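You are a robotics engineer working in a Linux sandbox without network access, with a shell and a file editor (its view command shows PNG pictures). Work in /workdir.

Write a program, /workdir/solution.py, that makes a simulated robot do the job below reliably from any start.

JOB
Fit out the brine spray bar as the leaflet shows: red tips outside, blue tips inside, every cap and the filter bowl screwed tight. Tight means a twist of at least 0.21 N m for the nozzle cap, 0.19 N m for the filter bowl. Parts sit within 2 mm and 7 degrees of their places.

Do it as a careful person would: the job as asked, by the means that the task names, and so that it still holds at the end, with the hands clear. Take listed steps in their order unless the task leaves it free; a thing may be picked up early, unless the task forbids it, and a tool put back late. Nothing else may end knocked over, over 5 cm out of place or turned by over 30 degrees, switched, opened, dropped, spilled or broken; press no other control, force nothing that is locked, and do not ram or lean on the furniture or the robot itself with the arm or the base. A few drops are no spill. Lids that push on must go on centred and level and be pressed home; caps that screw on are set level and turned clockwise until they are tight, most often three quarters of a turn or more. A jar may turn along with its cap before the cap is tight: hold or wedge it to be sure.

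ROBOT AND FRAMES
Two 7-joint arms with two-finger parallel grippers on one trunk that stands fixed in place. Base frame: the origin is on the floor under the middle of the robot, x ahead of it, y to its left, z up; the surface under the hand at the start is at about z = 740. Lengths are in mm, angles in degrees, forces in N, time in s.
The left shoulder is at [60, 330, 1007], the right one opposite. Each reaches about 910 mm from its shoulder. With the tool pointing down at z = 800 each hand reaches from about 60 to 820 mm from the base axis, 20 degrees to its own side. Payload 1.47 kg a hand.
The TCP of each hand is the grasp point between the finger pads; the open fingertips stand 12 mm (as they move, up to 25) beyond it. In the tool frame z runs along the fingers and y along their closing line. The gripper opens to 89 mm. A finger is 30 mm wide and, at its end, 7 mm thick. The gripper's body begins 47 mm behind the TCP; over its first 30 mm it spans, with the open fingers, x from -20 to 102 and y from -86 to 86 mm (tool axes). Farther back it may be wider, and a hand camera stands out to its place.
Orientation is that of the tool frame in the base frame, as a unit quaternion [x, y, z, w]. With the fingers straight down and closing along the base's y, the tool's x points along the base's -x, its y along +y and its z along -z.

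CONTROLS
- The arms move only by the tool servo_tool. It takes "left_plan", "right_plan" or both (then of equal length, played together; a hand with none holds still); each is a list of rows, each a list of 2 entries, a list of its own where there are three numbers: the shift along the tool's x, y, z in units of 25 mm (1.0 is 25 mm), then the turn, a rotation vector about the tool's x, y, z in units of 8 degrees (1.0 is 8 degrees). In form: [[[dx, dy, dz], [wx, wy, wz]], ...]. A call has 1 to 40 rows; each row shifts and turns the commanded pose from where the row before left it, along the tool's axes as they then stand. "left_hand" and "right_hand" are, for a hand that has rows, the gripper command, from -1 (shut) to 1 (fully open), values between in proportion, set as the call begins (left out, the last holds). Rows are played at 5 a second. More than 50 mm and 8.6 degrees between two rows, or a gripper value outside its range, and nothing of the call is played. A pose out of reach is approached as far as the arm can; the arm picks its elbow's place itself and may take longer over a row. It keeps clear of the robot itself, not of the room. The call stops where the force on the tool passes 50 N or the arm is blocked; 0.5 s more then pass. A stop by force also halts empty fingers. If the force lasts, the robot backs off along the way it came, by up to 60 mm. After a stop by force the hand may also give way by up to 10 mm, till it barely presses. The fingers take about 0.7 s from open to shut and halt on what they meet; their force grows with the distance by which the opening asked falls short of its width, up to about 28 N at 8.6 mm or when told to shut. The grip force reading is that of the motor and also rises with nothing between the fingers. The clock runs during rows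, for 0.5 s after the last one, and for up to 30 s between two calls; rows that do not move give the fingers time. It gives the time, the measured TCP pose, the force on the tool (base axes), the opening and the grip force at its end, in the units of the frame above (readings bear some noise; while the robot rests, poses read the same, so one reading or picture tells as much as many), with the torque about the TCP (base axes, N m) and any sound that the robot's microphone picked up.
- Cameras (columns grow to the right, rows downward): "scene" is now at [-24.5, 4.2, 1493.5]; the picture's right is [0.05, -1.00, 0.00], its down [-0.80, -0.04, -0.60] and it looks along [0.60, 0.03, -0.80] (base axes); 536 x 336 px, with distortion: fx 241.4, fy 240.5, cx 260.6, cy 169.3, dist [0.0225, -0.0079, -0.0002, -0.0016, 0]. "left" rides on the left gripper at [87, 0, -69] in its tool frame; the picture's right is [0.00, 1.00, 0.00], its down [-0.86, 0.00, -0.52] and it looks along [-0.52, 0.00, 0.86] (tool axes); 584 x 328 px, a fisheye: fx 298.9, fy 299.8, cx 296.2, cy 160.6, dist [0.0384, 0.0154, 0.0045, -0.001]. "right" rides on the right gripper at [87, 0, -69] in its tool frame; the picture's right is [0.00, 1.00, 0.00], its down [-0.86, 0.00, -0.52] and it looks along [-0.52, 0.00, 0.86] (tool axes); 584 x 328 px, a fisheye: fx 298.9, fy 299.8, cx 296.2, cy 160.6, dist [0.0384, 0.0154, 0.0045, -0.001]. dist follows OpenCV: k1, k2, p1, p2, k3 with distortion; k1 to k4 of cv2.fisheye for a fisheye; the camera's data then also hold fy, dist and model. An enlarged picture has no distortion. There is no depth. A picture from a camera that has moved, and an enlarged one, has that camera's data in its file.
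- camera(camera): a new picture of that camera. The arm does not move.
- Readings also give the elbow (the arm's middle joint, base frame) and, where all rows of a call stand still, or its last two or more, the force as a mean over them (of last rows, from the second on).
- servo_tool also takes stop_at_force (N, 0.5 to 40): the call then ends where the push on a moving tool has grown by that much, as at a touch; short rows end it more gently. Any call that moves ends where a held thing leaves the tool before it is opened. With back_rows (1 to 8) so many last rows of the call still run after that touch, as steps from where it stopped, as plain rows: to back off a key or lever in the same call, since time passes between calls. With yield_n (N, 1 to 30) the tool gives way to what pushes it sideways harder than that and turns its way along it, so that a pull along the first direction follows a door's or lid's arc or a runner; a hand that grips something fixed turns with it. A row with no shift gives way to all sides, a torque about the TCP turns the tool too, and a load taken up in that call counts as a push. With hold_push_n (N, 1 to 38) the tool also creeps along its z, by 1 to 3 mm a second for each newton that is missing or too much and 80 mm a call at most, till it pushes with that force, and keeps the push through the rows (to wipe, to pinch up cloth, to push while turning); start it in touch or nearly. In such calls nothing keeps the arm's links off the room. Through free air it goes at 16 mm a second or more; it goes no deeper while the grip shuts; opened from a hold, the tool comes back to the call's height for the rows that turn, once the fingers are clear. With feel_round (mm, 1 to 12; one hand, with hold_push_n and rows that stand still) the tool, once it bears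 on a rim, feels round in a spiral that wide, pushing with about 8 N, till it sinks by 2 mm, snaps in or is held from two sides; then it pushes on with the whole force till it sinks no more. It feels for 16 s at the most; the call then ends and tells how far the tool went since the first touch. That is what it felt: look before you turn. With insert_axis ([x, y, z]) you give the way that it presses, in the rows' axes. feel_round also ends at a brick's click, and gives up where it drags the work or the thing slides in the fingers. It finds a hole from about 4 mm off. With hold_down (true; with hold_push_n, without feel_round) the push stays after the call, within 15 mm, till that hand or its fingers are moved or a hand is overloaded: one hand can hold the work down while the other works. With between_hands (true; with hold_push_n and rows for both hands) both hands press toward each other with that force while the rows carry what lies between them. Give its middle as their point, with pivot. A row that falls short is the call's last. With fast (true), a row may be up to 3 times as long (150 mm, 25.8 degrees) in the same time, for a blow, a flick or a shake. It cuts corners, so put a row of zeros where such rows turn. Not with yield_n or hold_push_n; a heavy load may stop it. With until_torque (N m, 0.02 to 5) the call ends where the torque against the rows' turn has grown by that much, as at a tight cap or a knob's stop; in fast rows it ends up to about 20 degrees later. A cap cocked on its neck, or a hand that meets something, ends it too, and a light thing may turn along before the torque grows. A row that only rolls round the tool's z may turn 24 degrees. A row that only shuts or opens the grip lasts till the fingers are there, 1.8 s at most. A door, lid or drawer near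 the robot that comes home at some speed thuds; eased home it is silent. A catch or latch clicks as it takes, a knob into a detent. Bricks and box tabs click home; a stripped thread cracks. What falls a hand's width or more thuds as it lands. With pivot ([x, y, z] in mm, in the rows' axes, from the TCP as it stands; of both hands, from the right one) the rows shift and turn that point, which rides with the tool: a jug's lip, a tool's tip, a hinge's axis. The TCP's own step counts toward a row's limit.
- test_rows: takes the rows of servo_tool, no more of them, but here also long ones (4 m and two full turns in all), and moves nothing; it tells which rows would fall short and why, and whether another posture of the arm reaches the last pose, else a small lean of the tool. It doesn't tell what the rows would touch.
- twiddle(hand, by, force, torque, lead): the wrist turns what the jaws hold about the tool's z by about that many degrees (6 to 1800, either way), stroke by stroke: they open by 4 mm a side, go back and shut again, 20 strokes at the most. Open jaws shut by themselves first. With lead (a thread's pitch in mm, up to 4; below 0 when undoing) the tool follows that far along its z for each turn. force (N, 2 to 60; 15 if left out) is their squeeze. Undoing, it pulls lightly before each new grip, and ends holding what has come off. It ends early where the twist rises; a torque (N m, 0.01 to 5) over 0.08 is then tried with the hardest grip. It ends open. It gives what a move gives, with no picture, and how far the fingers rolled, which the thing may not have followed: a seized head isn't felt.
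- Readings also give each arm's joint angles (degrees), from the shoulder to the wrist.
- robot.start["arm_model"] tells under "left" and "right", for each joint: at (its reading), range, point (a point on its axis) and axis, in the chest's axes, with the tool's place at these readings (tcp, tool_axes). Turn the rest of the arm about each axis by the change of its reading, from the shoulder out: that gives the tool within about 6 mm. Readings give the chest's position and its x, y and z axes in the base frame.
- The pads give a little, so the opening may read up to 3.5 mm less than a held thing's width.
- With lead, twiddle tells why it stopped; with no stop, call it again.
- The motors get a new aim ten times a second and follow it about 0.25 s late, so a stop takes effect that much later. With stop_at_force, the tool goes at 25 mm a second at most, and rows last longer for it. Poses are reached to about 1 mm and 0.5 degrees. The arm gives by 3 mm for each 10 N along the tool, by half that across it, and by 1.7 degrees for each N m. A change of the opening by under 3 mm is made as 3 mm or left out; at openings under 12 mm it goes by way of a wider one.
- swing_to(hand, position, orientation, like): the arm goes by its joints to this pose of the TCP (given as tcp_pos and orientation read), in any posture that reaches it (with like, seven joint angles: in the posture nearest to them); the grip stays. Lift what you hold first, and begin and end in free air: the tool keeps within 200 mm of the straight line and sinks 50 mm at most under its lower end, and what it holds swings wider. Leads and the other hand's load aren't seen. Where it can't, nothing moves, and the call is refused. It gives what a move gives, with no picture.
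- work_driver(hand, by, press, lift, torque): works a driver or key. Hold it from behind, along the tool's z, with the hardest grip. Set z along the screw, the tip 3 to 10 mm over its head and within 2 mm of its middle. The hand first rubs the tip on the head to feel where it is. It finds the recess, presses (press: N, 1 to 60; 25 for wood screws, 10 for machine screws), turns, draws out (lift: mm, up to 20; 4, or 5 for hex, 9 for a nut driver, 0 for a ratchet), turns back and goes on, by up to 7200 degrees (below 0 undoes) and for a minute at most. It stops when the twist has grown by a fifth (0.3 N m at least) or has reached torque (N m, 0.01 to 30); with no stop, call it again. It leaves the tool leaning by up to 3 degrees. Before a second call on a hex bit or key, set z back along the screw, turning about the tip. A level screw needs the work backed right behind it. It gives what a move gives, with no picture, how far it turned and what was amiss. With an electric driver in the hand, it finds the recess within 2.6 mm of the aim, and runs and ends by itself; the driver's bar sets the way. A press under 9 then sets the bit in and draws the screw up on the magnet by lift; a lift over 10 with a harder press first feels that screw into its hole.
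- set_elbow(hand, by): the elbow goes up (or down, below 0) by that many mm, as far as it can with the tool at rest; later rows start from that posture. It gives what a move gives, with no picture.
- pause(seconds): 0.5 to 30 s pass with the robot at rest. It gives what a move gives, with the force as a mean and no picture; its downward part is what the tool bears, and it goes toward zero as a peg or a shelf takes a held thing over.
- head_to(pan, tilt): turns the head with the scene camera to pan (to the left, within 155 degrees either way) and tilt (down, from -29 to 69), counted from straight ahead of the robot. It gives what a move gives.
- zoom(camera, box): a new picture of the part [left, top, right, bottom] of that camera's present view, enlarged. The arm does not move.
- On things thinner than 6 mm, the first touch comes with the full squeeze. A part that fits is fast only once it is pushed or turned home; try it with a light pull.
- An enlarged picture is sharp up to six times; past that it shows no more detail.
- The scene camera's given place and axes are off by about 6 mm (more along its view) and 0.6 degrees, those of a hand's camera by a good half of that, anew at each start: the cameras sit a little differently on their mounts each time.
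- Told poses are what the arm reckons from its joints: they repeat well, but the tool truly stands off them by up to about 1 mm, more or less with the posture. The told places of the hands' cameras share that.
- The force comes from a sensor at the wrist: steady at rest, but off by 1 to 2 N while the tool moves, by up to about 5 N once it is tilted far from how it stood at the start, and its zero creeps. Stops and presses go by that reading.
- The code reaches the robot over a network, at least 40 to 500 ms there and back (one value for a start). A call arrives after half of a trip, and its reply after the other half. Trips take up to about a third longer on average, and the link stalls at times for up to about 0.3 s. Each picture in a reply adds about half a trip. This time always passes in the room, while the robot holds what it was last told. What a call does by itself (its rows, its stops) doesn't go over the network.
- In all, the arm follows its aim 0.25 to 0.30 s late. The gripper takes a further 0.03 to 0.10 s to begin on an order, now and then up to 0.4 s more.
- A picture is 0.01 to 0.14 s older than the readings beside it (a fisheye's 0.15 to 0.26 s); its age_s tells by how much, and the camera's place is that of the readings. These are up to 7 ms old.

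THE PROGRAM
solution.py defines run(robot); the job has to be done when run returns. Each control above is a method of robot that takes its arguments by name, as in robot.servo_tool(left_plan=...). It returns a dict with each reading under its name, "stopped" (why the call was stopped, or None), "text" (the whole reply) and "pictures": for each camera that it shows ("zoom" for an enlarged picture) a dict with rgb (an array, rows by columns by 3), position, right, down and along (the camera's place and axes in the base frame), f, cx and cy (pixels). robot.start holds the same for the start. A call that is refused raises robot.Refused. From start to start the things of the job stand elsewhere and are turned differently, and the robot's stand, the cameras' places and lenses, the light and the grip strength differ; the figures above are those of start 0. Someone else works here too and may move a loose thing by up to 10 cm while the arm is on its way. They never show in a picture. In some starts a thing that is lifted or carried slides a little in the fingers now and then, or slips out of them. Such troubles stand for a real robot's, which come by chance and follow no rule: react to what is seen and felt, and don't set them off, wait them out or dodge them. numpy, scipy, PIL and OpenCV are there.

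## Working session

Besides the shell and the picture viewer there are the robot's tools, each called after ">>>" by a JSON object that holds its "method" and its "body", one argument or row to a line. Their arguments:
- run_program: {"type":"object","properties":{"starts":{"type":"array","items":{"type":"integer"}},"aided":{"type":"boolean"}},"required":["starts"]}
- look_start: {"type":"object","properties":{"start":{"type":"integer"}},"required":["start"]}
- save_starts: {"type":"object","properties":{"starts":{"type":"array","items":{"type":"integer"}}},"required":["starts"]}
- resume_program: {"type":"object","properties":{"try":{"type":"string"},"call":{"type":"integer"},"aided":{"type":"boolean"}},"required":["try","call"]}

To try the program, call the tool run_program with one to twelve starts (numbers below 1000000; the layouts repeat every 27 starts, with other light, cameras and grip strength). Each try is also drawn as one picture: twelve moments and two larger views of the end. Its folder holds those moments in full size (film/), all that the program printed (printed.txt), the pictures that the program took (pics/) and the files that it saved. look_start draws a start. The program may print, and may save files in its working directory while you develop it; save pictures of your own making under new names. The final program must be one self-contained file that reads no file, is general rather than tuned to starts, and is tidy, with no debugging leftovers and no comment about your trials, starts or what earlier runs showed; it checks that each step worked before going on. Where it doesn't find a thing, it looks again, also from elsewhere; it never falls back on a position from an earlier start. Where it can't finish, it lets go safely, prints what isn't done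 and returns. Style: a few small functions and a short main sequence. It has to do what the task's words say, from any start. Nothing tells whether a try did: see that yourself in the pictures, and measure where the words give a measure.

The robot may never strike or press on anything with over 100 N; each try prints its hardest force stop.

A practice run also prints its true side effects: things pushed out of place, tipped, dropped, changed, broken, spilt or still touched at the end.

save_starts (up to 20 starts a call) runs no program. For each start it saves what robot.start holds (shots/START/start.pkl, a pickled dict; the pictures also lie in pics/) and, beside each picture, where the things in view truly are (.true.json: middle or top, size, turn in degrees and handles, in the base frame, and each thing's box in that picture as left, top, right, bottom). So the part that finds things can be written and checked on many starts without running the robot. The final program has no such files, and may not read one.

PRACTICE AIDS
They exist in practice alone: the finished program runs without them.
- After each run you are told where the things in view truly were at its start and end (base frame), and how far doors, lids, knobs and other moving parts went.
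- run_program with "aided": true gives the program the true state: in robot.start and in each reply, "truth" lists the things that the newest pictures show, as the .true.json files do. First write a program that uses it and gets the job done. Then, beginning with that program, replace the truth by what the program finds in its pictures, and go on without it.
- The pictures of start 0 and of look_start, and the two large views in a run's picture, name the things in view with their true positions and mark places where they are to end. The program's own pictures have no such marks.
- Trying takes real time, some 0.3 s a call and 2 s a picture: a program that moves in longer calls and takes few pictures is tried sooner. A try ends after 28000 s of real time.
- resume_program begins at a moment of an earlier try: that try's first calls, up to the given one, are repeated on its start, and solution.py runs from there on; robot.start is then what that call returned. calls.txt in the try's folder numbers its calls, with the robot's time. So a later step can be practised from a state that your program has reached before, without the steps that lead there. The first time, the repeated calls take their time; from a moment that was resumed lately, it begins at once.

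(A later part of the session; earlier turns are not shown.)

```bash
cd /workdir; cat dev/s5_job.py
```

```text
# ---------------------------------------------------------------- finding things

def survey(bench, middle, yaw, number):
    """Wide views from four stations along a line; each number gives other viewpoints."""
    views = []
    for along in (-340, -115, 115, 340):
        point = middle + heading(yaw) * along * (1, 0.8, 1.2)[number % 3]
        hand = min(bench.hands, key=lambda hand: apart(hand.shoulder, point))
        azimuth = hand.azimuth(point)
        station = raised(hand.shoulder + heading(azimuth) * np.clip(apart(hand.shoulder, point), 300, 610), HIGH)
        bench.travel(hand, np.append(station, [azimuth + 180 + hand.sign * (90, 0, 140, -90)[number % 4], 0, 0]))
        hand.grip(0)
        views.append(hand.look())
    return views


def find_bar(bench):
    views = []
    for number, (distance, aside) in enumerate(((560, 0), (560, 25), (560, -25), (400, 0), (700, 0))):
        middle = raised(distance * heading(bench.ahead + aside), TABLE)
        views += survey(bench, middle, bench.ahead + aside - 90, number + 2)
        bench.bar = place_fixture(views, BAR, BAR_MARKS, middle, 600, np.arange(0, 360, 3))
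        if bench.bar:
            return
    raise Trouble('the spray bar was not found')


def take_stock(bench, look=True):
    """Finds the leaflet, the block and the loose parts."""
    middle = bench.bar.world([150, 0, 0])
    if look:
        bench.views = bench.views[-4:] + survey(bench, middle, bench.bar.yaw, bench.surveys)
        bench.surveys += 1
    views, across = bench.views[-4:], bearing(middle) - 90 + np.arange(-60, 61, 3)
    bench.leaflet = place_fixture(views, LEAFLET, LEAFLET_MARKS, middle, 450, across) or bench.leaflet
    bench.block = place_fixture(views, BLOCK, BLOCK_MARKS, middle, 450, np.arange(0, 180, 3)) or bench.block
    for view in views:
        bench.notice(view)


def search(bench, kind, place):
    """Goes over the table closely, outward from a place on the bar, until a part of a kind shows."""
    points = bench.bar.world(list(product(range(-200, 551, 150), (55, -70, -200), [0])))
    for point in sorted(points, key=lambda point: apart(point, bench.bar.world([place or 0, -70, 0]))):
        if any(part.kind is kind for part in bench.loose):
            return
        hand = min(bench.hands, key=lambda hand: apart(hand.shoulder, point))
        yaw = min(hand.yaws(point, bench.bar.yaw), key=lambda yaw: abs(wrapped(yaw - bench.bar.yaw - 180 * bench.surveys)))
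        bench.travel(hand, np.append(point + 150 * UP, [yaw, 0, 0]))
        bench.notice(hand.look(point, 115))


def sight_landmarks(bench, hand, marks):
    """Views landmarks from all sides and two heights."""
    sightings, count = [], max(3, 7 // len(marks))
    hand.grip(45)
    for number, mark in enumerate(marks):
        top, yaws = mark.at(mark.kind.length), hand.azimuth(mark.middle) + np.linspace(55, 305, count)
        for yaw in sorted(yaws, key=lambda yaw: abs(yaw - hand.aim[3])):
            aside, height = ((0, 36), (40, 80), (0, 36), (0, 36), (-40, 80))[len(sightings) % 5]
            pose = np.append(top + UP * height + heading(yaw + 90) * aside, [yaw, 0, 0])
            if hand.strain(pose) + crowding(bench.columns(), pose, (45,)) < 8:
                bench.travel(hand, pose)
                hand.feel(pose)
                view = hand.look(top, 32)
                found = find_landmark(view, mark)
                if found.score > 0.6:
                    sightings.append((view, number, found, mark.middle[2]))
    return sightings


def calibrate(bench, hand):
    """Finds how a hand's camera sits, and where the nozzles in its reach are. Failing those, it looks at a part."""
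    def in_reach(point):
        return apart(point, hand.shoulder) < 710

    places = [x for x in NOZZLES if in_reach(bench.bar.world([x, 0, 0]))]
    parts = sorted((p for p in bench.loose if p.tilt < 1 and p.kind.rights and in_reach(p.middle)),
                   key=lambda part: apart(part.middle, hand.shoulder))
    marks = [Part(BORE, bench.bar.world([x, 0, RIM]), UP) for x in places] or parts[:1]
    hand.mount[:], hand.seats = 0, {}
    if marks:
        found = adjust(hand.mount, sight_landmarks(bench, hand, marks))
        hand.seats = {x: raised(found[number], TABLE) for number, x in enumerate(places) if number in found}


def get_ready(bench):
    """Finds everything on the table, and measures the cameras and the bar."""
    find_bar(bench)
    for _ in range(3):
        take_stock(bench)
        if bench.leaflet and bench.block:
            break
    for hand in bench.hands[::-1]:
        calibrate(bench, hand)
    seats = [seat for hand in bench.hands for seat in hand.seats.items()]
    if len(dict(seats)) < 3:
        raise Trouble('the nozzles were not found')
    direction, origin = np.polyfit(*zip(*seats), 1)
    bench.bar, bench.loose = Fixture(BAR, origin, bearing(direction)), []
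    take_stock(bench, look=False)


def look_at(bench, hand, pose, part):
    """Looks at a part again from over a pose."""
    bench.travel(hand, np.append(pose[:4], [0, np.clip(pose[5], -15, 25)]))
    bench.notice(hand.look(part.middle, 115))
    near = [other for other in bench.loose if other.kind is part.kind and apart(other.middle, part.middle) < 15 + part.kind.radius]
    if not near:
        raise Trouble(f'the {part.kind.name} is no longer where it was')
    return min(near, key=lambda other: apart(other.middle, part.middle))


# ---------------------------------------------------------------- handling parts

def lift(hand):
    """Draws the held part straight up. What is caught is let go."""
    if hand.feel(shifted(hand.aim, 30 * UP), force=15):
        name = hand.held.kind.name
        let_go(hand, hand.width + 10)
        raise Trouble(f'the {name} is caught')


def let_go(hand, width):
    hand.held = None
    hand.grip(width)
    hand.move(shifted(hand.aim, 25 * UP), step=10)


def reach_for(bench, grasp):
    """Brings the open fingers down round a part, to just over the pose of a grasp."""
    hand, along_fingers = grasp.hand, spun(grasp.pose[4] * heading(grasp.pose[3])) @ UP
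    hand.grip(grasp.widths[0])
    bench.travel(hand, grasp.pose)
    bench.loose.remove(grasp.part)
    bench.misses.append(grasp.pose)
    if any(hand.feel(shifted(grasp.pose, height * along_fingers)) for height in (40, 4)):
        raise Trouble(f'the fingers met something on the way to the {grasp.part.kind.name}')


def take(bench, grasp):
    """Picks up a part, checking just before the fingers shut that it is between them."""
    hand, kind = grasp.hand, grasp.part.kind
    reach_for(bench, grasp)
    view = hand.look(grasp.part.middle, 15 + kind.length * 0.6)
    part = refine(view, grasp.part, (2, 2, 0.1), (0.2, 0.2, 5), spans=(4, 2, 1, 0.5))
    if part.score < 0.6 and likeness(view, part, view.evidence(kind.colour)) < 0.2:
        if not grasp.blind:
            raise Trouble(f'the {kind.name} is not between the fingers')
        part = grasp.part
    by_size = refine(view, part, (1, 1, 1), (0.1, 0.1, 0.1), spans=(0.8, 0.5))
    if by_size.score > 0.85 and part.tilt < 1 and kind is not BOWL:
        hand.mount[:3] += (part.middle - by_size.middle) @ view.frame()[1]
    hand.settle(shifted(grasp.pose, part.middle - grasp.part.middle))
    hand.grip(0)
    if not grasp.widths[1] - 3.5 < hand.width < grasp.widths[0] - 2:
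        let_go(hand, grasp.widths[0])
        raise Trouble(f'the fingers did not shut on the {kind.name}')
    hand.hold(part)
    if abs(hand.held.axis[1]) < 0.5:
        hand.held.middle[1], hand.held.axis = 0, unit(hand.held.axis * [1, 0, 1])
    columns, hull = bench.columns(), hand.carried(hand.pose).hull()
    escapes = [distance * direction for distance in (0, 3, 6, 10) for direction in heading(np.arange(0, 360, 30))]
    escape = max(escapes, key=lambda shift: min(clearance(columns, hull + shift), 2))
    hand.feel(shifted(hand.aim, escape + 2 * UP), 2)
    lift(hand)
    bench.misses.pop()


def drag(bench, grasp, goal):
    """Pinches a part and draws it over the table into the open."""
    hand, shift = grasp.hand, goal.spot - grasp.part.middle
    reach_for(bench, grasp)
    hand.settle(grasp.pose)
    hand.grip(0)
    hand.feel(shifted(hand.aim, shift + UP), 3, 12)
    let_go(hand, max(grasp.widths[0], hand.width + 8))
    look_at(bench, hand, hand.aim, replace(grasp.part, middle=goal.spot))


def examine_load(hand):
    """Measures how the part sits in the fingers. It may have slid along them or swung between them."""
    def merit(fit):
        change = np.linalg.norm(fit.middle - part.middle) / 25 + 0.1 * (fit.axis @ part.axis < 0.999)
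        return fit.score + 2 * likeness(view, fit, view.evidence(fit.kind.colour)) - change

    axes, part = tool_axes(hand.pose), hand.carried(hand.pose)
    view = hand.look(part.middle, 15 + part.kind.length * 0.6)
    found = refine(view, part, (1, 1, 0.05), (1, 0.1, 0.1), axes)
    if found.score < 0.75 or np.linalg.norm(found.middle - part.middle) > 1.2:
        guesses = [replace(part, middle=part.middle - slid * UP) for slid in (0, 4, 8, 12)]
        found = max((refine(view, guess, (1.5, 0.5, 3), (1, sway, 1), axes, (span, 2, 1, 0.5, 0.5))
                     for guess in guesses for sway, span in ((0.5, 3), (20, 6))), key=merit)
    if found.score > 0.55:
        hand.hold(found)


def hover(bench, hand, widths, goal):
    """Carries the held part to over a goal. Gives the pose that has it there."""
    for last in (False, True):
        cost, pose = setting(hand, hand.held, widths, goal, bench.columns())
        if cost == np.inf:
            raise Trouble(f'there is no room to set the {hand.held.kind.name} down')
        bench.travel(hand, pose)
        if last:
            return pose
        examine_load(hand)


def set_down(bench, hand, widths, goal):
    """Puts the held part on the table."""
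    pose = hover(bench, hand, widths, goal)
    bench.notice(hand.look(goal.spot, 115))
    if gaps(bench.columns(), goal.spot[None]).min() < 22:
        raise Trouble(f'something is in the way of the {hand.held.kind.name}')
    if not hand.feel(shifted(pose, 6 * UP)):
        hand.feel(shifted(pose, -4 * UP), 1.5)
    part = hand.carried(hand.pose)
    let_go(hand, widths[0])
    bench.loose.append(part)
    look_at(bench, hand, pose, part)


def put_away(bench, hand):
    """Lowers whatever a hand still holds onto a free spot, as upright as it can."""
    width, lean, columns = round(hand.width) + 12, np.clip(righting(hand.held), -30, 30), bench.columns()
    poses = [np.array([*spot + 35 * UP, yaw, 0, lean])
             for spot, _ in bench.free_spots()[:60] for yaw in hand.yaws(spot, 0)[::6]]
    pose = min(poses, key=lambda pose: hand.strain(pose) + crowding(columns, pose, (width,)))
    bench.travel(hand, pose)
    hand.feel(shifted(pose, -12 * UP), 2.5)
    let_go(hand, width)


def insert(bench, hand, widths, goal):
    """Puts the held part into its place on the bar, feeling round for it if it catches."""
    kind = hand.held.kind
    for _ in range(3):
        pose = hover(bench, hand, widths, goal)
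        over, deep_enough = shifted(pose, UP * (kind.mouth + 3 - kind.seat)), pose[2] + (kind.mouth - kind.seat) / 2
        if not (hand.feel(shifted(over, 4 * UP)) or hand.settle(over)):
            if hand.feel(shifted(pose, -2 * UP), 1.5, 6) and (kind is not BOWL or hand.pose[2] > pose[2] + 1.2):
                hand.move(hold_push_n=8, feel_round=3, insert_axis=list(-tool_axes(hand.pose)[2]))
            if hand.pose[2] < deep_enough:
                return let_go(hand, widths[0])
        lift(hand)
    raise Trouble(f'the {kind.name} does not go into its place')


def inspect(bench, hand, kind, place, *heights):
    """Tells whether a part sits in its place with its foot at one of some heights. One that sits askew is loose."""
    def seen(part):
        alike = likeness(view, part, view.evidence(kind.colour))
        return alike > 0.25 and alike + part.score > 1

    seat, lowest = bench.seat(hand, place), 0 if kind.pitch else TABLE + kind.mouth - 1
    expected = [standing(kind, seat + UP * height) for height in heights]
    bench.loose = [part for part in bench.loose if not (part.aloft and apart(part.middle, seat) < 20)]
    for again in (False, True):
        if again or apart(hand.aim[:3], seat) > 40:
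            yaw = max(hand.azimuth(seat) + np.array([120, 240]), key=lambda yaw: abs(yaw - hand.aim[3]))
            bench.travel(hand, np.append(expected[0].at(kind.length + 35), [yaw, 0, 0]))
        view = hand.look(expected[0].middle, 20 + kind.length * 0.6)
        for part in expected:
            found = refine(view, part, (0.4, 0.4, 3), (4, 4, 4), lowest=lowest)
            if seen(found) and found.tilt < 5.5 and abs(found.middle[2] - part.middle[2]) < 1.5 + kind.pitch:
                return True
    found = refine(view, expected[0], (2, 2, 4), (12, 12, 12), spans=(8, 4, 2, 1, 0.5, 0.5), lowest=lowest)
    if seen(found) and apart(found.middle, seat) < 20:
        bench.loose.append(found)
    return False


def screw(bench, kind, place):
    """Turns a cap or the bowl clockwise, stroke by stroke, until it is tight."""
    def grasp(hand, wrist, turned):
        part = standing(kind, bench.seat(hand, place) + UP * max(kind.seat - kind.pitch * turned / 360, kind.home))
        return grasp_at(hand, part, hand.azimuth(part.middle) + wrist, (0, 0), kind.screw_hold, 0, 5)

    def stroke(start, end, turned, turn, limit):
        """Turns the wrist with the fingers shut, until the twist reaches a limit at most. Gives the twist."""
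        hand.go(grasp(hand, start, turned).pose)
        zero = hand.twist
        hand.grip(0)
        stopped = hand.move(grasp(hand, end, turned + start - end).pose, turn=turn, rest=0, until_torque=limit)
        twist = limit if stopped else hand.twist - zero
        hand.grip(first.widths[0])
        return twist

    hand = bench.fitter(place)
    first = grasp(hand, 310, 0)
    hand.grip(first.widths[0])
    bench.travel(hand, first.pose)
    if hand.feel(first.pose):
        raise Trouble(f'the fingers met something on the way to the {kind.name}')
    for turned in range(0, 2600, 260):
        if stroke(310, 50, turned, 7.5, 0.17) >= 0.17 and all(stroke(200, 160, turned + 130, 3, 0.33) > 0.225 for _ in range(2)):
            hand.move(shifted(hand.aim, 32 * UP), step=10)
            if inspect(bench, hand, kind, place, kind.home):
                return True
            break
    raise Trouble(f'the {kind.name} is not screwed home')


# ---------------------------------------------------------------- the job

# The bowl is stood up before the screen is fitted, which would be in the way of that.
STEPS = ([('fit', STRAINER, x) for x in NOZZLES]
         + [('fit', RED_TIP, x) for x in NOZZLES[::3]]
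         + [('fit', BLUE_TIP, x) for x in NOZZLES[1:3]]
         + [(verb, CAP, x) for x in NOZZLES for verb in ('fit', 'tighten')]
         + [('stand up', BOWL, None), ('fit', SCREEN, HEAD), ('fit', BOWL, HEAD), ('tighten', BOWL, HEAD)])


def choose_move(bench, parts, place):
    """The grasp and goal for the first of some parts that can be taken.

    Failing that, a neighbour is moved out of the way, or a part is drawn into the open.
    """
    neighbours = [other for other in bench.loose if any(0 < apart(other.middle, part.middle) < 70 for part in parts)]
    moves = chain((choose_grasp(bench, part, place) for part in parts),
                  (choose_grasp(bench, other, None) for other in neighbours),
                  (choose_drag(bench, part) for part in parts if not part.aloft))
    for move in filter(None, moves):
        return move
    raise Trouble(f'no way was found to take the {parts[0].kind.name}')


def advance(bench, kind, place):
    """Takes a part of a kind one move nearer to its place. Tells whether it is there."""
    search(bench, kind, place)
    parts = sorted((part for part in bench.loose if part.kind is kind),
                   key=lambda part: (not part.aloft, part.score < 0.6, part.middle @ heading(bench.bar.yaw)))
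    if not parts:
        raise Trouble(f'no {kind.name} was found')
    if place is None and parts[0].tilt < 1:
        return True
    grasp, goal = choose_move(bench, parts, place)
    if not grasp.part.aloft:
        grasp.hand.grip(grasp.widths[0] + 20)
        part = look_at(bench, grasp.hand, grasp.pose, grasp.part)
        grasp, goal = choose_move(bench, [part], place if part.kind is kind else None)
    if grasp.held is None:
        return drag(bench, grasp, goal)
    take(bench, grasp)
    if goal.place is None:
        return set_down(bench, grasp.hand, grasp.widths, goal)
    insert(bench, grasp.hand, grasp.widths, goal)
    if not inspect(bench, grasp.hand, kind, place, kind.seat if kind.pitch else kind.home):
        raise Trouble(f'the {kind.name} does not sit in its place')
    return True


def work(bench, step):
    verb, kind, place = step
    if (screw if verb == 'tighten' else advance)(bench, kind, place):
        bench.done.add(step)


def withdraw(bench, hand):
    if hand.held:
        put_away(bench, hand)
    if not hand.parked:
        bench.park(hand)


def recover(bench, step):
    """Empties the hands after a mishap in a step, and looks anew at the uncovered parts on the bar and at the table."""
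    for hand in sorted(bench.hands, key=lambda hand: hand.parked):
        withdraw(bench, hand)
    covered = {place for verb, _, place in bench.done if verb == 'tighten'}
    for verb, kind, place in [other for other in STEPS[::-1] if other in bench.done | {step}]:
        if verb == 'fit' and place not in covered:
            hand, heights = bench.fitter(place), (kind.seat, kind.home) if kind.pitch else (kind.home,)
            hand.grip(45)
            sits = inspect(bench, hand, kind, place, *heights)
            (bench.done.add if sits else bench.done.discard)((verb, kind, place))
            if sits or any(part.aloft and apart(part.middle, bench.seat(hand, place)) < 20 for part in bench.loose):
                covered.add(place)
    take_stock(bench)


def attempt(times, action, bench, *arguments):
    """Tells whether an action went without mishap, in so many tries at most."""
    for _ in range(times):
        try:
            action(bench, *arguments)
            return True
        except (Trouble, bench.robot.Refused) as trouble:
            print(f'Mishap: {trouble}.')
    return False


def run(robot):
    bench, tries = Bench(robot), Counter()
    able = attempt(4, get_ready, bench)
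    while (due := [step for step in STEPS if step not in bench.done]) and able and tries[due[0]] < 16:
        tries[due[0]] += 1
        able = attempt(1, work, bench, due[0]) or attempt(4, recover, bench, due[0])
    for hand in sorted(bench.hands, key=lambda hand: hand.parked):
        attempt(3, withdraw, bench, hand)
    if due:
        print('Not done:', ', '.join(f'{verb} {kind.name}' for verb, kind, _ in due) + '.')
```

```bash
cd /workdir; cat dev/s4_plan.py
```

```text
# ---------------------------------------------------------------- what is where

def columns_of(things):
    return np.array([column for thing in things for column in thing.columns()]).reshape(-1, 7)


def gaps(columns, points):
    """The distance of each point from each column."""
    x, y, yaw, length, width, radius, top = columns.T
    dx, dy, (cos, sin, _) = points[:, :1] - x, points[:, 1:2] - y, heading(yaw).T
    level = np.hypot(np.maximum(abs(dx * cos + dy * sin) - length, 0), np.maximum(abs(dy * cos - dx * sin) - width, 0))
    return np.hypot(np.maximum(level - radius, 0), np.maximum(points[:, 2:] - top, 0))


def clearance(columns, points, enough=12.0):
    """The least distance of points from columns, as far as it is below enough."""
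    nearby = columns[gaps(columns, raised(points.mean(0), TABLE)[None])[0] < apart(points, points.mean(0)).max() + enough]
    points = points[points[:, 2] < nearby[:, 6].max(initial=0) + enough]
    return gaps(nearby, points).min(initial=enough)


class Bench:
    """The hands, and what is known of the things on the table."""

    def __init__(self, robot):
        self.robot, self.ahead = robot, robot.start['head pan, tilt'][0]
        self.hands = [Hand(robot, 'left'), Hand(robot, 'right')]
        self.bar = self.block = self.leaflet = None
        self.loose, self.views, self.misses, self.surveys, self.done = [], [], [], 0, set()

    @property
    def fitted(self):
        return [standing(kind, self.bar.world([place, 0, kind.home])) for verb, kind, place in self.done if verb == 'fit']

    def fixtures(self):
        return [thing for thing in (self.bar, self.block, self.leaflet) if thing]

    def columns(self, without=None):
        return columns_of(thing for thing in self.fixtures() + self.fitted + self.loose if thing is not without)

    def solids(self):
        held = [hand.carried(hand.pose) for hand in self.hands if hand.held]
        return ([box for thing in self.fixtures() for box in thing.world(corners(thing.boxes))]
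                + [part.hull() for part in self.fitted + held])

    def seat(self, hand, place):
        """The point on the table under a place on the bar, as this hand reckons it."""
        nearest = min(hand.seats, key=lambda x: abs(x - place), default=None)
        if nearest is None:
            return self.bar.world([place, 0, 0])
        return hand.seats[nearest] + heading(self.bar.yaw) * (place - nearest)

    def fitter(self, place):
        """The hand that works best at a place on the bar."""
        seat = self.bar.world([place, 0, 0])
        return min(self.hands, key=lambda hand: hand.strain_over(seat) + 2 * hand.parked + 9 * (not hand.seats))

    def bad_luck(self, pose):
        """A cost for coming near a pose in which the fingers have missed a part."""
        return 15 * sum(np.linalg.norm(pose - miss) < 25 for miss in self.misses)

    def notice(self, view):
        """Brings the list of loose parts up to date with a view."""
        solids = self.solids()
        blind, table = view.cover([*solids, *view.hidden]), view.evidence('table')
        self.loose = [part for part in self.loose if not (
            shown(view, part, blind) > 0.6 and table[(paint(view, part) > 0) & ~blind].mean() > 0.3)]
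        for part in detect(view, solids):
            same = [old for old in self.loose if gaps(columns_of([old]), raised(part.middle, TABLE)[None]).min() < 4]
            near = any(apart(part.middle, hand.shoulder) < 850 for hand in self.hands)
            if near and shown(view, part, blind) > (0.8 if same else 0.3):
                self.loose = [old for old in self.loose if old not in same] + [part]

    def way(self, hand, start, end):
        """Up, across and down: the lowest way between two poses that is clear of things and within reach."""
        points, columns = hand_points(round(hand.width)), self.columns()
        points = np.vstack([points, hand.held.hull()]) if hand.held else points

        def above(pose, height):
            now = pose[2] + (points @ tool_axes(pose)[2]).min() - TABLE
            return shifted(pose, UP * max(height - now, (115 - now) * (now > 46), 0))

        def across(height, detour):
            # The wrist may flip over if the hand goes far with a steep lean.
            far = np.linalg.norm((end - start)[[0, 1, 3]]) > 30
            level = [above(np.append(pose[:5], 10) if far and pose[5] > 40 else pose, height) for pose in (start, end)]
            inward = [shifted(pose, -detour * heading(self.leaflet.yaw + 90)) for pose in level if detour]
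            return [above(start, height), level[0], *inward, level[1], above(end, height)]

        def faults(poses, margin=0):
            route, wider = hand.route(poses, 20, 10), columns + [0, 0, 0, 0, 0, margin, 0]
            room = min(clearance(wider, points @ tool_axes(pose).T + pose[:3], 10) for pose in route)
            stretch, roll = np.transpose([hand.stretch(pose) for pose in route])
            return 100 / (room + 0.01) - 10 + max(stretch.max() - REACH - 8, 130 - stretch.min(), roll.max() - 161, 0)

        if hand.held and self.leaflet and faults(across(40, 0), 15) < 0:
            return across(40, 0)
        ways = [across(*choice) for choice in product((115, 150), (0, 80, 160)) if self.leaflet] + [across(285, 0)]
        return next((way for way in ways if faults(way) < 0), None) or min(ways, key=faults)

    def make_way(self, hand):
        for other in self.hands:
            if other is not hand and not other.parked:
                self.park(other)

    def travel(self, hand, pose):
        """Takes a hand to high over a pose, with the other one out of its way."""
        self.make_way(hand)
        first, *others = self.way(hand, hand.aim, pose)
        if first[2] > hand.aim[2] + 1:
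            hand.go(first)
        hand.go(*others)
        hand.raise_elbow()

    def park(self, hand):
        yaw = hand.azimuth(hand.rest) + np.clip(hand.aim[3] - hand.azimuth(hand.aim), 60, 300)
        first, *others = self.way(hand, hand.aim, np.append(hand.rest, [yaw, 0, 0]))
        hand.move(first)
        hand.go(*others)
        if max(abs(hand.joints[2]), abs(hand.joints[4])) > 35:
            hand.unfold()
        hand.parked = True

    def free_spots(self):
        """Points on the table with room all round, the roomiest first."""
        spots = self.bar.world([(x, y, 0) for x in range(-200, 521, 20) for y in range(-240, 101, 20)])
        around = spots[:, None] + 55 * heading(np.arange(0, 360, 45))
        table = np.max([sample(view.evidence('table'), view.project(around)) for view in self.views], 0)
        columns = self.columns()
        room = (gaps(columns, spots) - 0.3 * (columns[:, 6] - TABLE).clip(0, 100)).min(1) * (table.min(1) > 0)
        return [(spots[i], room[i]) for i in np.argsort(-room) if room[i] > 22]


# ---------------------------------------------------------------- choosing a grasp

@dataclass
class Grasp:
    hand: Hand
    part: Part
    pose: np.ndarray
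    widths: tuple   # open and shut
    held: Part      # the part in the tool's axes
    blind: bool = False


@dataclass(eq=False)
class Goal:
    """Where a hand takes a part: to a place on the bar, or else to a spot on the table, at a tilt."""
    spot: np.ndarray
    place: int = None
    tilt: float = 0.0


def cheapest_first(options, judge, limit=np.inf):
    """Options are pairs of a cost and a choice; judge gives a further cost and a result. Yields by the sum."""
    heap, options = [], sorted((option for option in options if option[0] < limit), key=lambda option: option[0])
    for number, (cost, choice) in enumerate(options + [(np.inf, None)]):
        while heap and heap[0][0] <= cost:
            total, _, result = heapq.heappop(heap)
            yield total, result
        if cost < np.inf:
            further, result = judge(choice)
            if cost + further < limit:
                heapq.heappush(heap, (cost + further, number, result))


def crowding(columns, pose, widths):
    """Zero for a hand with room, growing as it nears things, and infinite where it would touch them or the table."""
    points = np.vstack([hand_points(width) for width in widths]) @ tool_axes(pose).T + pose[:3]
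    if points[:, 2].min() < TABLE + 0.9:
        return np.inf
    room = clearance(columns, points)
    return 14 / room - 14 / 12 if room > 0.4 else np.inf


def grasp_at(hand, part, yaw, slant, hold, offset, gap):
    """The grasp with a height of the part at an offset from the pads' middle, and a gap on either side."""
    kind, pose = part.kind, np.array([0, 0, 0, yaw, *slant], float)
    axes = tool_axes(pose)
    x, skew, z = abs(part.axis @ axes)
    extent = skew * kind.length + np.hypot(x, z) * 2 * kind.radius
    widths = round(min(extent + 2 * gap, OPEN)), round(kind.thinnest if skew > 0.3 else kind.width(hold[0]))
    pose[:3] = part.at(hold[0]) - axes @ [offset, 0, fingertip(widths[1]) - hold[1]]
    return Grasp(hand, part, pose, widths, part.moved(axes.T, -pose[:3] @ axes))


def grasp_options(hand, part, along):
    """Ways to take a part, as a cost, a yaw, and the other arguments of grasp_at. A slant is a roll and a lean."""
    kind, yaws = part.kind, hand.yaws(part.middle, along)
    if part.tilt < 30:
        ways = product([0], yaws, product([0], (0, 12, -12, 22, -22, 30, -30)), enumerate(kind.holds))
    elif part.tilt > 150:
        ways = product([0], yaws[::2], product([0], (0, 20, -20, 30, -30, 40, -36, 50)), [(0, (1, max(6, kind.length / 5)))])
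    else:
        yaws = yaws[0] + np.sort((bearing(part.axis) + np.arange(0, 360, 22.5) - yaws[0]) % 360)
        square = abs(heading(yaws + 90) @ part.axis) < 0.1
        slants = product((0, 18, -18, 30, -30), (0, 20, -20, 52, 56, 60, 64, -30, -35, -40))
        ways = chain(product([0], yaws[square], slants, enumerate(kind.side_holds)),
                     product([15], yaws[~square], product([0], (0, 15, -15)), [(0, (kind.length / 2, kind.lying[0] / 2 + 1))]))
    for (cost, yaw, slant, (rank, hold)), offset, gap in product(ways, (0, 6, -6, 9, -9, 12, -12, 13.5, -13.5), (6, 2.5)):
        cost += abs(slant[0]) / 4 + abs(slant[1]) / 12 * (part.tilt < 30) + abs(offset / 7) ** 3 + 2 * rank
        yield cost + 1.5 * (gap < 6) + abs(yaw - hand.aim[3]) / 300 + 0.5 * hand.parked, (hand, yaw, (slant, hold, offset, gap))


def goal_options(bench, hand, part, place):
    """Where a hand may take a part, each with its cost: its place, or a spot from which it is easier to fit."""
    seat, fitter = bench.seat(hand, place or 0), bench.fitter(place or 0)
    if place is not None and hand.seats:
        yield 0, Goal(seat, place)
    spots = sorted((hand.strain_over(spot) + fitter.strain_over(spot) + 150 / room + apart(spot, seat) / 400, tuple(spot))
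                   for spot, room in bench.free_spots())
    for rank, (_, spot) in enumerate(spots[:9:4]):
        for tilt in {0, part.kind.rights, 90 * (part.tilt > 30)}:
            yield 8 + tilt / 4.5 + rank, Goal(np.array(spot), None, tilt)


def righting(held):
    """The lean of the hand at which a held part is upright."""
    return np.degrees(np.arctan2(held.axis[0], -held.axis[2]))


def slant_for(held, goal):
    """The roll and lean of the hand that give a held part a goal's tilt; None if there are none."""
    if goal.tilt == 90:
        slopes = {lean: abs(held.moved(spun([0, lean + 180, 0]), 0).tilt - 90) for lean in range(-40, 61, 4)}
        return min(((0, lean) for lean in slopes if slopes[lean] < held.kind.topples), key=np.linalg.norm, default=None)
    roll, lean = np.degrees(np.arcsin(held.axis[1].clip(-1, 1))), righting(held) - np.clip(righting(held), -goal.tilt, goal.tilt)
    return (roll, lean) if abs(roll) < 12 and abs(lean) < (66 if goal.place is None else 38) else None


def setting(hand, held, widths, goal, columns):
    """The cost of the best pose that has a held part at a goal, and that pose."""
    def judge(pose):
        cost = crowding(columns, pose, widths)
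        if lying and cost < np.inf:   # It has to lie so that it can be taken from its top end.
            there = held.moved(tool_axes(pose), pose[:3])
            after = np.array([*there.middle[:2] + 25 * there.axis[:2], TABLE + 32, bearing(there.axis), 0, 62])
            cost += hand.strain(after) + hand.strain(shifted(after, 110 * UP)) + crowding(columns, after, (50,))
        return cost, pose

    slant = slant_for(held, goal)
    if slant is None:
        return np.inf, None
    axes = tool_axes(np.array([0, 0, 0, 0, *slant]))
    part, fingers = held.moved(axes, 0), (hand_points(widths[1]) @ axes[2]).min() - 1.5
    foot, lying = part.hull()[:, 2].min(), goal.tilt == 90
    base = raised(part.middle, np.clip(fingers, foot - 8 * lying, foot)) if goal.place is None else part.at(-part.kind.seat)
    poses = [np.array([*goal.spot - spun(yaw * UP) @ base, yaw, *slant]) for yaw in hand.yaws(goal.spot, 0)[::2]]
    options = [(hand.strain(shifted(pose, 35 * UP)) + abs(pose[3] - hand.aim[3]) / 300, pose) for pose in poses]
    return next(cheapest_first(options, judge), (np.inf, None))


def choose_grasp(bench, part, place):
    """The best grasp and goal for getting a part to its place, or onto a free spot; None if there is none."""
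    columns, settings, refusals = bench.columns(without=part), {}, Counter()

    @lru_cache(maxsize=None)
    def taking(hand, yaw, style):
        grasp = grasp_at(hand, part, yaw, *style)
        cost = hand.strain(shifted(grasp.pose, 110 * UP))
        if cost < np.inf:
            sight = np.linspace(part.middle + UP * 5, grasp.pose[:3] + tool_axes(grasp.pose) @ hand.eye, 20)[2:]
            grasp.blind = clearance(columns, sight) < 2
            cost += crowding(columns, grasp.pose, grasp.widths) + 7 * grasp.blind + bench.bad_luck(grasp.pose)
        return cost, grasp

    def judge(choice):
        (hand, yaw, style), goal = choice
        key = style, goal, 30 < part.tilt < 150 and round(yaw - bearing(part.axis)) % 360
        if refusals[goal] > 5 or settings.get(key, (0,))[0] == np.inf or taking(hand, yaw, style)[0] == np.inf:
            return np.inf, None
        cost, grasp = taking(hand, yaw, style)
        if key not in settings:
            settings[key] = setting(hand, grasp.held, grasp.widths, goal, columns)
        return cost + settings[key][0], (grasp, goal, settings[key][1])

    options = [(cost + further, (way, goal)) for hand in bench.hands if hand.mount.any()
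               for (cost, way), (further, goal)
               in product(grasp_options(hand, part, bench.bar.yaw), goal_options(bench, hand, part, place))]
    for total, (grasp, goal, end) in cheapest_first(options, judge, 65):
        hand = grasp.hand
        if refusals[goal] <= 5:
            bench.make_way(hand)
            if hand.can_follow([*bench.way(hand, hand.aim, grasp.pose), grasp.pose, *bench.way(hand, grasp.pose, end), end]):
                grasp.total = total
                return grasp, goal
            refusals[goal] += 1


def choose_drag(bench, part):
    """A pinch on a side of a part that stands out, and a spot to which it can be drawn; None if there is none."""
    columns, kind, middle = bench.columns(without=part), part.kind, bench.bar.world([170, -100, 0])
    surface = np.vstack([part.ring(kind.width(height) / 2, height, 16) for height in np.linspace(0, kind.length, 15)])

    def hindrance(shift):
        room = gaps(columns, part.middle + np.outer((0.25, 0.5, 0.75, 1), shift)).min(1)
        return (25 / (room + 1)).sum() + apart(part.middle + shift, middle) / 100

    @lru_cache(maxsize=None)
    def pinch(hand, yaw, side, depth):
        x, y, _ = (surface @ spun(yaw * UP)).T
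        edge = (side * x).max() - depth * kind.radius
        between = y[side * x > edge - 2]
        point = spun(yaw * UP) @ [side * (edge + 15), (between.max() + between.min()) / 2, TABLE + 27]
        pose, widths = np.append(point, [yaw, 0, 0]), (round(np.ptp(between)) + 5, 12)
        cost = hand.strain(shifted(pose, 110 * UP)) + bench.bad_luck(pose) + crowding(columns, pose, widths)
        return cost + 8 * abs(heading(yaw + 90) @ part.axis), Grasp(hand, part, pose, widths, None)

    def judge(choice):
        (cost, grasp), shift = pinch(*choice[:4]), choice[4]
        for share in (0.15, 0.4, 0.7, 1):
            cost += crowding(columns, shifted(grasp.pose, share * shift), grasp.widths) / 3 if cost < np.inf else 0
        return cost, (grasp, Goal(part.middle + shift))

    ways = sorted((hindrance(45 * heading(angle)), angle) for angle in range(0, 360, 20))[:7]
    options = [(cost - ways[0][0] + 5 / depth + 100 / length, (hand, yaw, side, depth, length * heading(angle)))
               for hand in bench.hands if hand.mount.any() for (cost, angle), length, yaw, side, depth
               in product(ways, (45, 20), hand.yaws(part.middle, bench.bar.yaw), (1, -1), (0.45, 0.7, 1.1, 1.8))]
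    for _, (grasp, goal) in cheapest_first(options, judge, 100):
        return grasp, goal
```

```bash
cd /workdir; cat dev/s3_hand.py; cat dev/s1_shapes.py
```

```text
# ---------------------------------------------------------------- the hands
# A pose is x, y, z, yaw, roll and lean. Without roll and lean the fingers point down; lean raises the camera.

HIGH = TABLE + 310   # the height at which a hand is over everything on the table
OPEN = 89.0          # between the open fingers
REACH = 646.0        # from the shoulder to the wrist


def tool_axes(pose):
    return Rotation.from_euler('ZXY', pose[3:] + [0, 0, 180], degrees=True).as_matrix()


def shifted(pose, shift):
    return np.append(pose[:3] + shift, pose[3:])


def fingertip(width):
    """How far the fingertips stand beyond the TCP."""
    return np.sqrt(55 ** 2 - (width / 2 - 9) ** 2) - 29.9


def hand_boxes(width):
    """The fingers, the gripper's body, the camera and the wrist, in the tool's axes."""
    tip, inner = fingertip(width), width / 2
    finger = (15, 7.5, 38, 0), (9, 14, 38, 9), (16, 22, 55, 36), (16, 38, 75, 50), (9, 53, 95, 60)
    return ([(-x, x, side * inner, side * (inner + y), tip - top, tip - bottom)
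             for x, y, top, bottom in finger for side in (-1, 1)]
            + [(-21, 21, -50, 50, -75, -47), (-40, 40, -52, 52, -160, -72), (-57, 104, -25, 25, -115, -73),
               (70, 104, -20, 20, -90, -47), (-45, 45, -45, 45, -290, -160)])


@lru_cache(maxsize=None)
def hand_points(width):
    """Points on the hand's surface, dense at the fingers."""
    clouds = []
    for number, box in enumerate(hand_boxes(width)):
        gap = 5 if number < 4 else 10 if box[5] > -50 else 18
        lines = [np.linspace(a, b, int(abs(b - a) / gap) + 2) for a, b in zip(box[::2], box[1::2])]
        grid = np.stack(np.meshgrid(*lines), -1).reshape(-1, 3)
        clouds.append(grid[((grid == box[::2]) | (grid == box[1::2])).any(1)])
    return np.vstack(clouds)


def rows_along(poses):
    frames = [tool_axes(pose) for pose in poses]
    return [[((b - a)[:3] @ frame / 25).tolist(),
             (Rotation.from_matrix(frame.T @ after).as_rotvec(degrees=True) / 8).tolist()]
            for a, b, frame, after in zip(poses, poses[1:], frames, frames[1:])]


class Hand:
    def __init__(self, robot, side):
        start = robot.start
        self.robot, self.side, self.sign = robot, side, 1 if side == 'left' else -1
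        self.shoulder = start['chest position'] + start['arm_model'][side]['point'][0] @ np.array(start['chest axes'])
        self.rest = raised(self.shoulder + 330 * heading(start['head pan, tilt'][0] + 55 * self.sign), HIGH)
        self.mount, self.held, self.seats, self.parked = np.zeros(6), None, {}, False
        self.read(start)
        camera, axes = start['pictures'][side], tool_axes(self.pose)
        self.eye = (camera['position'] - self.pose[:3]) @ axes
        self.eye_axes = np.array([camera[name] for name in ('right', 'down', 'along')]) @ axes
        self.f, self.centre = camera['f'], np.array([camera['cx'], camera['cy']])
        self.size = np.array(camera['rgb'].shape[1::-1])

    def read(self, reply, aim=None):
        """Takes in the readings. The commanded pose is kept, since the arm stops a little short of it."""
        position = np.array(reply[self.side + '_tcp_pos'])
        angles = Rotation.from_quat(reply[self.side + '_orientation']).as_euler('ZXY', degrees=True) - [0, 0, 180]
        self.joints = reply[self.side + '_joint angles']
        near = np.array([self.azimuth(position) + 180 + self.sign * self.joints[6], 0, 0])
        self.pose = np.append(position, near + wrapped(angles - near))
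        play = np.repeat([0.8, 0.25], 3) * (not reply.get('stopped'))
        self.aim = self.pose if aim is None else np.clip(aim, self.pose - play, self.pose + play)
        self.width, self.twist = reply[self.side + '_width'], reply[self.side + '_torque'][2]

    def azimuth(self, point):
        return bearing(point[:3] - self.shoulder)

    def yaws(self, point, along):
        """The yaws that the wrist can take over a point, in steps from a direction."""
        return along + np.round(self.azimuth(point) - along, -1) + np.arange(20, 341, 10)

    def stretch(self, pose):
        """How far the wrist is from the shoulder, and how far it is rolled."""
        x, y, z = (pose[:3] - self.shoulder) @ tool_axes(pose) - [0, 0, 247]
        return np.hypot(np.hypot(x, y) - 76, z), abs(np.degrees(np.arctan2(y, x)))

    def strain(self, pose):
        """Zero within easy reach, growing toward the arm's limits and infinite beyond them."""
        stretch, roll = self.stretch(pose)
        if not 130 < stretch < REACH or roll > 161:
            return np.inf
        across = -self.sign * self.azimuth(pose)
        return max(stretch - 605, 230 - stretch, 0) / 15 + max(roll - 130, 0) / 30 + max(across - 40, 0) / 2

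    def strain_over(self, point):
        return self.strain(np.array([*point[:2], TABLE + 110, self.azimuth(point) + 180, 0, 0]))

    def within_reach(self, pose):
        """Draws a pose in that would straighten the arm, since the elbow does not come back from there."""
        return shifted(pose, -heading(self.azimuth(pose)) * max(self.stretch(pose)[0] - REACH, 0))

    def route(self, poses, step=45.0, turn=7.5):
        """Poses in even steps through the given ones, on arcs round the shoulder."""
        way = [poses[0]]
        for a, b in zip(poses, poses[1:]):
            angles = self.azimuth(a), self.azimuth(b)
            radii = apart(a[:3], self.shoulder), apart(b[:3], self.shoulder)
            length = np.linalg.norm([np.radians(angles[1] - angles[0]) * max(radii), radii[1] - radii[0], (b - a)[2]])
            count = int(max(length / step, np.linalg.norm((b - a)[3:]) / turn)) + 1
            steps = np.linspace([*angles[:1], *radii[:1], *a[2:]], [*angles[1:], *radii[1:], *b[2:]], count + 1)
            way += [np.append((self.shoulder + heading(s[0]) * s[1])[:2], s[2:]) for s in steps[1:]]
        return way

    def can_follow(self, poses):
        rows = rows_along(self.route([self.aim, *poses], 200, 40))[:40]
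        try:
            return 'hand would fall short' not in self.robot.test_rows(**{self.side + '_plan': rows})['text']
        except self.robot.Refused:
            return False

    def move(self, *poses, step=45.0, turn=7.5, rest=2, **options):
        """Goes through poses. Tells whether it was stopped."""
        way = [self.aim, *map(self.within_reach, self.route([self.aim, *poses], step, turn)[1:])]
        rows = rows_along(way + [way[-1]] * rest)
        for first in range(0, len(rows), 40):
            reply = self.robot.servo_tool(**{self.side + '_plan': rows[first:first + 40]}, **options)
            if reply['stopped']:
                break
        self.read(reply, way[-1])
        self.parked = False
        if self.held and self.width < self.held.kind.thinnest - 4:
            name, self.held = self.held.kind.name, None
            raise Trouble(f'the {name} slipped out of the fingers')
        return bool(reply['stopped'])

    def go(self, *poses):
        """Goes through free air."""
        if self.move(*poses) or np.linalg.norm(self.pose - self.within_reach(poses[-1])) > 10:
            if self.joints[5] < 0:
                self.move(shifted(self.aim, 60 * UP))
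                self.unfold()
            raise Trouble(f'the {self.side} hand did not get to where it was sent')

    def unfold(self):
        """Swings the arm to its rest in the plain posture, for when the shoulder or the wrist has wound round."""
        azimuth = self.azimuth(self.rest)
        turn = Rotation.from_matrix(tool_axes(np.append(self.rest, [azimuth + 180, 0, 0])))
        self.read(self.robot.swing_to(hand=self.side, position=self.rest.tolist(), orientation=turn.as_quat().tolist(),
                                      like=[-self.sign * azimuth, -34, 0, 130, 0, 80, 0]))

    def feel(self, pose, step=5.0, force=4):
        """Goes gently toward a pose. Tells whether it touched something."""
        return self.move(pose, step=step, rest=0, stop_at_force=force)

    def settle(self, pose):
        """Comes down on a pose exactly. The joints move in notches, so the readings on the way are averaged."""
        for count in range(1, 5):
            if self.feel(shifted(pose, (4 - count) * UP)):
                return True
            self.aim = self.aim + (self.pose - self.aim) / count

    def raise_elbow(self):
        """Undoes the twist that the forearm gathers as the elbow sinks."""
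        if abs(self.joints[4]) > 30:
            self.read(self.robot.set_elbow(hand=self.side, by=200), self.aim)

    def grip(self, width):
        self.move(**{self.side + '_hand': 2 * min(width / OPEN, 1) - 1})

    def carried(self, pose):
        """The held part as it stands with the hand at a pose."""
        return self.held.moved(tool_axes(pose), pose[:3])

    def hold(self, part):
        axes = tool_axes(self.pose)
        self.held = part.moved(axes.T, -self.pose[:3] @ axes)

    def look(self, point=None, radius=None):
        """An enlarged picture of a radius round a point, or else a wide one."""
        axes, middle, half = tool_axes(self.pose), self.centre, 210
        if point is not None:
            x, y, z = self.eye_axes @ ((point - self.pose[:3]) @ axes - self.eye)
            middle = middle + self.f * np.arctan2(np.hypot(x, y), z) * unit(np.array([x, y]) + 1e-9)
            half = np.clip(self.f * np.arctan(radius / np.linalg.norm([x, y, z])), 50, 160)
            middle = np.clip(middle, half, self.size - half)
        box = np.clip([middle - half, middle + half], 0, self.size).astype(int).ravel().tolist()
        picture = self.robot.zoom(camera=self.side, box=box)['pictures']['zoom']
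        place = self.pose[:3] + self.eye_axes @ self.eye @ [picture[name] for name in ('right', 'down', 'along')]
        fingers = corners(hand_boxes(self.width)[:11]) @ axes.T + self.pose[:3]
        return View(dict(picture, position=place), self.mount, fingers)

"""Fits out the brine spray bar: strainers, red tips, blue tips, caps, filter screen, filter bowl.

Lengths are in mm and angles in degrees, in the base frame unless a comment says otherwise.
"""
import heapq
from collections import Counter
from dataclasses import dataclass, replace
from functools import lru_cache
from itertools import chain, product

import cv2
import numpy as np
from scipy.ndimage import gaussian_filter1d
from scipy.optimize import least_squares
from scipy.spatial.transform import Rotation

TABLE = 740.0
UP = np.array([0.0, 0.0, 1.0])


class Trouble(Exception):
    """A step did not work out."""


# ---------------------------------------------------------------- shapes

def unit(vector):
    return vector / np.linalg.norm(vector, axis=-1, keepdims=True)


def heading(degrees):
    angle = np.radians(degrees)
    return np.stack([np.cos(angle), np.sin(angle), 0 * angle], -1)


def bearing(vector):
    return np.degrees(np.arctan2(vector[..., 1], vector[..., 0]))


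def spun(vector):
    """The rotation matrix of a rotation vector in degrees."""
    return Rotation.from_rotvec(vector, degrees=True).as_matrix()


def apart(a, b):
    """The level distance between points."""
    return np.linalg.norm((a - b)[..., :2], axis=-1)


def wrapped(degrees):
    return (degrees + 180) % 360 - 180


def raised(point, z):
    return np.array([point[0], point[1], z])


def corners(boxes):
    """The eight corners of each box (x0, x1, y0, y1, z0, z1)."""
    return np.array([[(x, y, z) for x in b[0:2] for y in b[2:4] for z in b[4:6]] for b in boxes], float)


COLOURED, GREY, HOLLOW = 1, 2, 3


@dataclass(frozen=True)
class Kind:
    """A part as it stands when fitted. Heights count from its foot; mouth, seat and home from the table."""
    name: str
    colour: str
    pieces: tuple           # cone pieces: lower radius, lower height, upper radius, upper height, surface
    disc: tuple             # radius and surface of the disc on its top
    lying: tuple = ()       # on its side: height of its middle over the table and slope of its axis
    holds: tuple = ()       # standing: heights that the pads may hold, and how far the fingertips pass them
    side_holds: tuple = ()  # the same for it on its side
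    rights: float = 0       # the tilt from which it drops onto its foot
    topples: float = 30     # the slope of its axis from which it drops onto its side
    mouth: float = 0        # where its foot is when it meets the bar, ...
    seat: float = 0         # ... when the fingers let go, ...
    home: float = 0         # ... and at the end
    pitch: float = 0        # of its thread
    screw_hold: tuple = ()  # the hold for turning it

    @property
    def length(self):
        return self.pieces[-1][3]

    @property
    def radius(self):
        return max(max(piece[0], piece[2]) for piece in self.pieces)

    @property
    def thinnest(self):
        return min(self.length, *(2 * piece[0] for piece in self.pieces))

    def width(self, height):
        return 2 * max(np.interp(height, p[1:4:2], p[0:4:2], 0, 0) for p in self.pieces)


STRAINER = Kind('strainer', 'yellow',
                ((4.7, 0, 5, 2.2, COLOURED), (5, 2.2, 5, 25.6, GREY), (7.5, 25.6, 7.5, 28, COLOURED)),
                (3.5, GREY), (6.4, 5), ((27, 7),), ((27, 4.5),), mouth=76, seat=62, home=48)
RED_TIP = Kind('red tip', 'red',
               ((7.1, 0, 7.5, 2.4, COLOURED), (6, 2.4, 6, 16, COLOURED), (6, 16, 5, 18, COLOURED)),
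               (3, GREY), (6.7, -6), ((12, 5),), ((13, 4),), rights=25, mouth=78, seat=76, home=76)
BLUE_TIP = replace(RED_TIP, name='blue tip', colour='blue')
CAP = Kind('cap', 'yellow', ((15.7, 0, 15.7, 13, COLOURED), (15, 13, 15, 16, COLOURED)),
           (6.5, HOLLOW), (15.8, 0), ((10, 7),), ((8, 7),), rights=30, topples=15, mouth=80, seat=71, home=66, pitch=2, screw_hold=(10, 17))
SCREEN = Kind('filter screen', 'green',
              ((12.5, 0, 12.5, 4, COLOURED), (12, 4, 12, 56, GREY), (12.5, 56, 12.5, 60, COLOURED)),
              (9.5, HOLLOW), (12.5, 0), ((42, 16), (52, 12)), ((38, 10), (20, 4)), mouth=62, seat=52, home=52)
BOWL = Kind('filter bowl', 'grey',
            ((26.7, 0, 26.7, 16, COLOURED), (25.3, 16, 22.3, 66, COLOURED), (22.3, 66, 18, 68, COLOURED)),
            (1, COLOURED), (25.4, -4), ((11, 7),), ((44, 17), (34, 5), (9, 10)), mouth=66, seat=60.5, home=52, pitch=2.5, screw_hold=(11, 7))
KINDS = (STRAINER, RED_TIP, BLUE_TIP, CAP, SCREEN, BOWL)
BORE = Kind('bore of a nozzle', 'shade', ((8.08, 0, 8.08, 0.01, COLOURED),), (1, COLOURED))

# Fixed things as boxes in their own frames: x along the thing, z over the table. Boxes with a square foot are round.
HEAD, NOZZLES, CLAMPS, RIM = 0, (95, 175, 255, 335), (52, 215, 373), 78
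BAR = ([(-55, -27, -6, 6, 27, 41), (27, 385, -12.5, 12.5, 21, 47), (380, 396, -15, 15, 19, 49),
        (-27, 27, -27, 27, 0, 50), (-22, 22, -22, 22, 50, 63)]
       + [box for x in NOZZLES for box in ((x - 13, x + 13, -17, 17, 17, 51), (x - 11, x + 11, -11, 11, 51, RIM))]
       + [box for x in CLAMPS for box in ((x - 7, x + 7, -18, 18, 0, 52), (x - 9, x + 9, -42, 42, 0, 6))])
BLOCK = [(-91, 91, -23, 23, 0, 19)]
LEAFLET = [(-215, 215, z / 2 - 3, 200, z, z + 15 + 15 * (z > 45)) for z in (0, 15, 30, 45, *range(60, 270, 30))]


@dataclass
class Fixture:
    boxes: list
    origin: np.ndarray
    yaw: float

    def world(self, points):
        return self.origin + np.asarray(points, float) @ spun(self.yaw * UP).T

    def columns(self):
        """The room that it takes, seen from above: x, y, yaw, half length, half width, radius and top."""
        for x0, x1, y0, y1, _, z1 in self.boxes:
            x, y, top = self.world([(x0 + x1) / 2, (y0 + y1) / 2, z1])
            length, width = (x1 - x0) / 2, (y1 - y0) / 2
            yield (x, y, 0, 0, 0, width, top) if length == width else (x, y, self.yaw, length, width, 0, top)


@dataclass(eq=False)
class Part:
    kind: Kind
    middle: np.ndarray
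    axis: np.ndarray
    score: float = 0.0

    def at(self, height):
        return self.middle + self.axis * (height - self.kind.length / 2)

    @property
    def tilt(self):
        return np.degrees(np.arccos(np.clip(self.axis[2], -1, 1)))

    @property
    def aloft(self):
        return self.middle[2] > TABLE + 45

    def moved(self, turn, shift):
        return replace(self, middle=turn @ self.middle + shift, axis=turn @ self.axis)

    def ring(self, radius, height, count=48):
        across = unit(np.cross(self.axis, [0.6, 0.64, 0.48]))
        spokes = heading(np.arange(count) * 360 / count)[:, :2] @ [across, np.cross(self.axis, across)]
        return self.at(height) + radius * spokes

    def hull(self):
        return np.vstack([self.ring(r, h, 16) for p in self.kind.pieces for r, h in (p[0:2], p[2:4])])

    def columns(self):
        radius, length, top = self.kind.radius, self.kind.length / 2, self.hull()[:, 2].max()
        shape = (length, radius, 0) if 30 < self.tilt < 150 else (length * np.hypot(*self.axis[:2]), 0, radius)
        yield (*self.middle[:2], bearing(self.axis), *shape, top)


def standing(kind, foot):
    return Part(kind, foot + UP * kind.length / 2, UP)


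def rest_poses(kind, place):
    """The ways in which a part can rest on the table."""
    height, slope = kind.lying
    upright = standing(kind, raised(place, TABLE))
    axes = heading(np.arange(0, 360, 15)) * np.cos(np.radians(slope)) + UP * np.sin(np.radians(slope))
    flipped = [] if kind is SCREEN else [replace(upright, axis=-UP)]
    return [upright] + flipped + [Part(kind, raised(place, TABLE + height), axis) for axis in axes]
```

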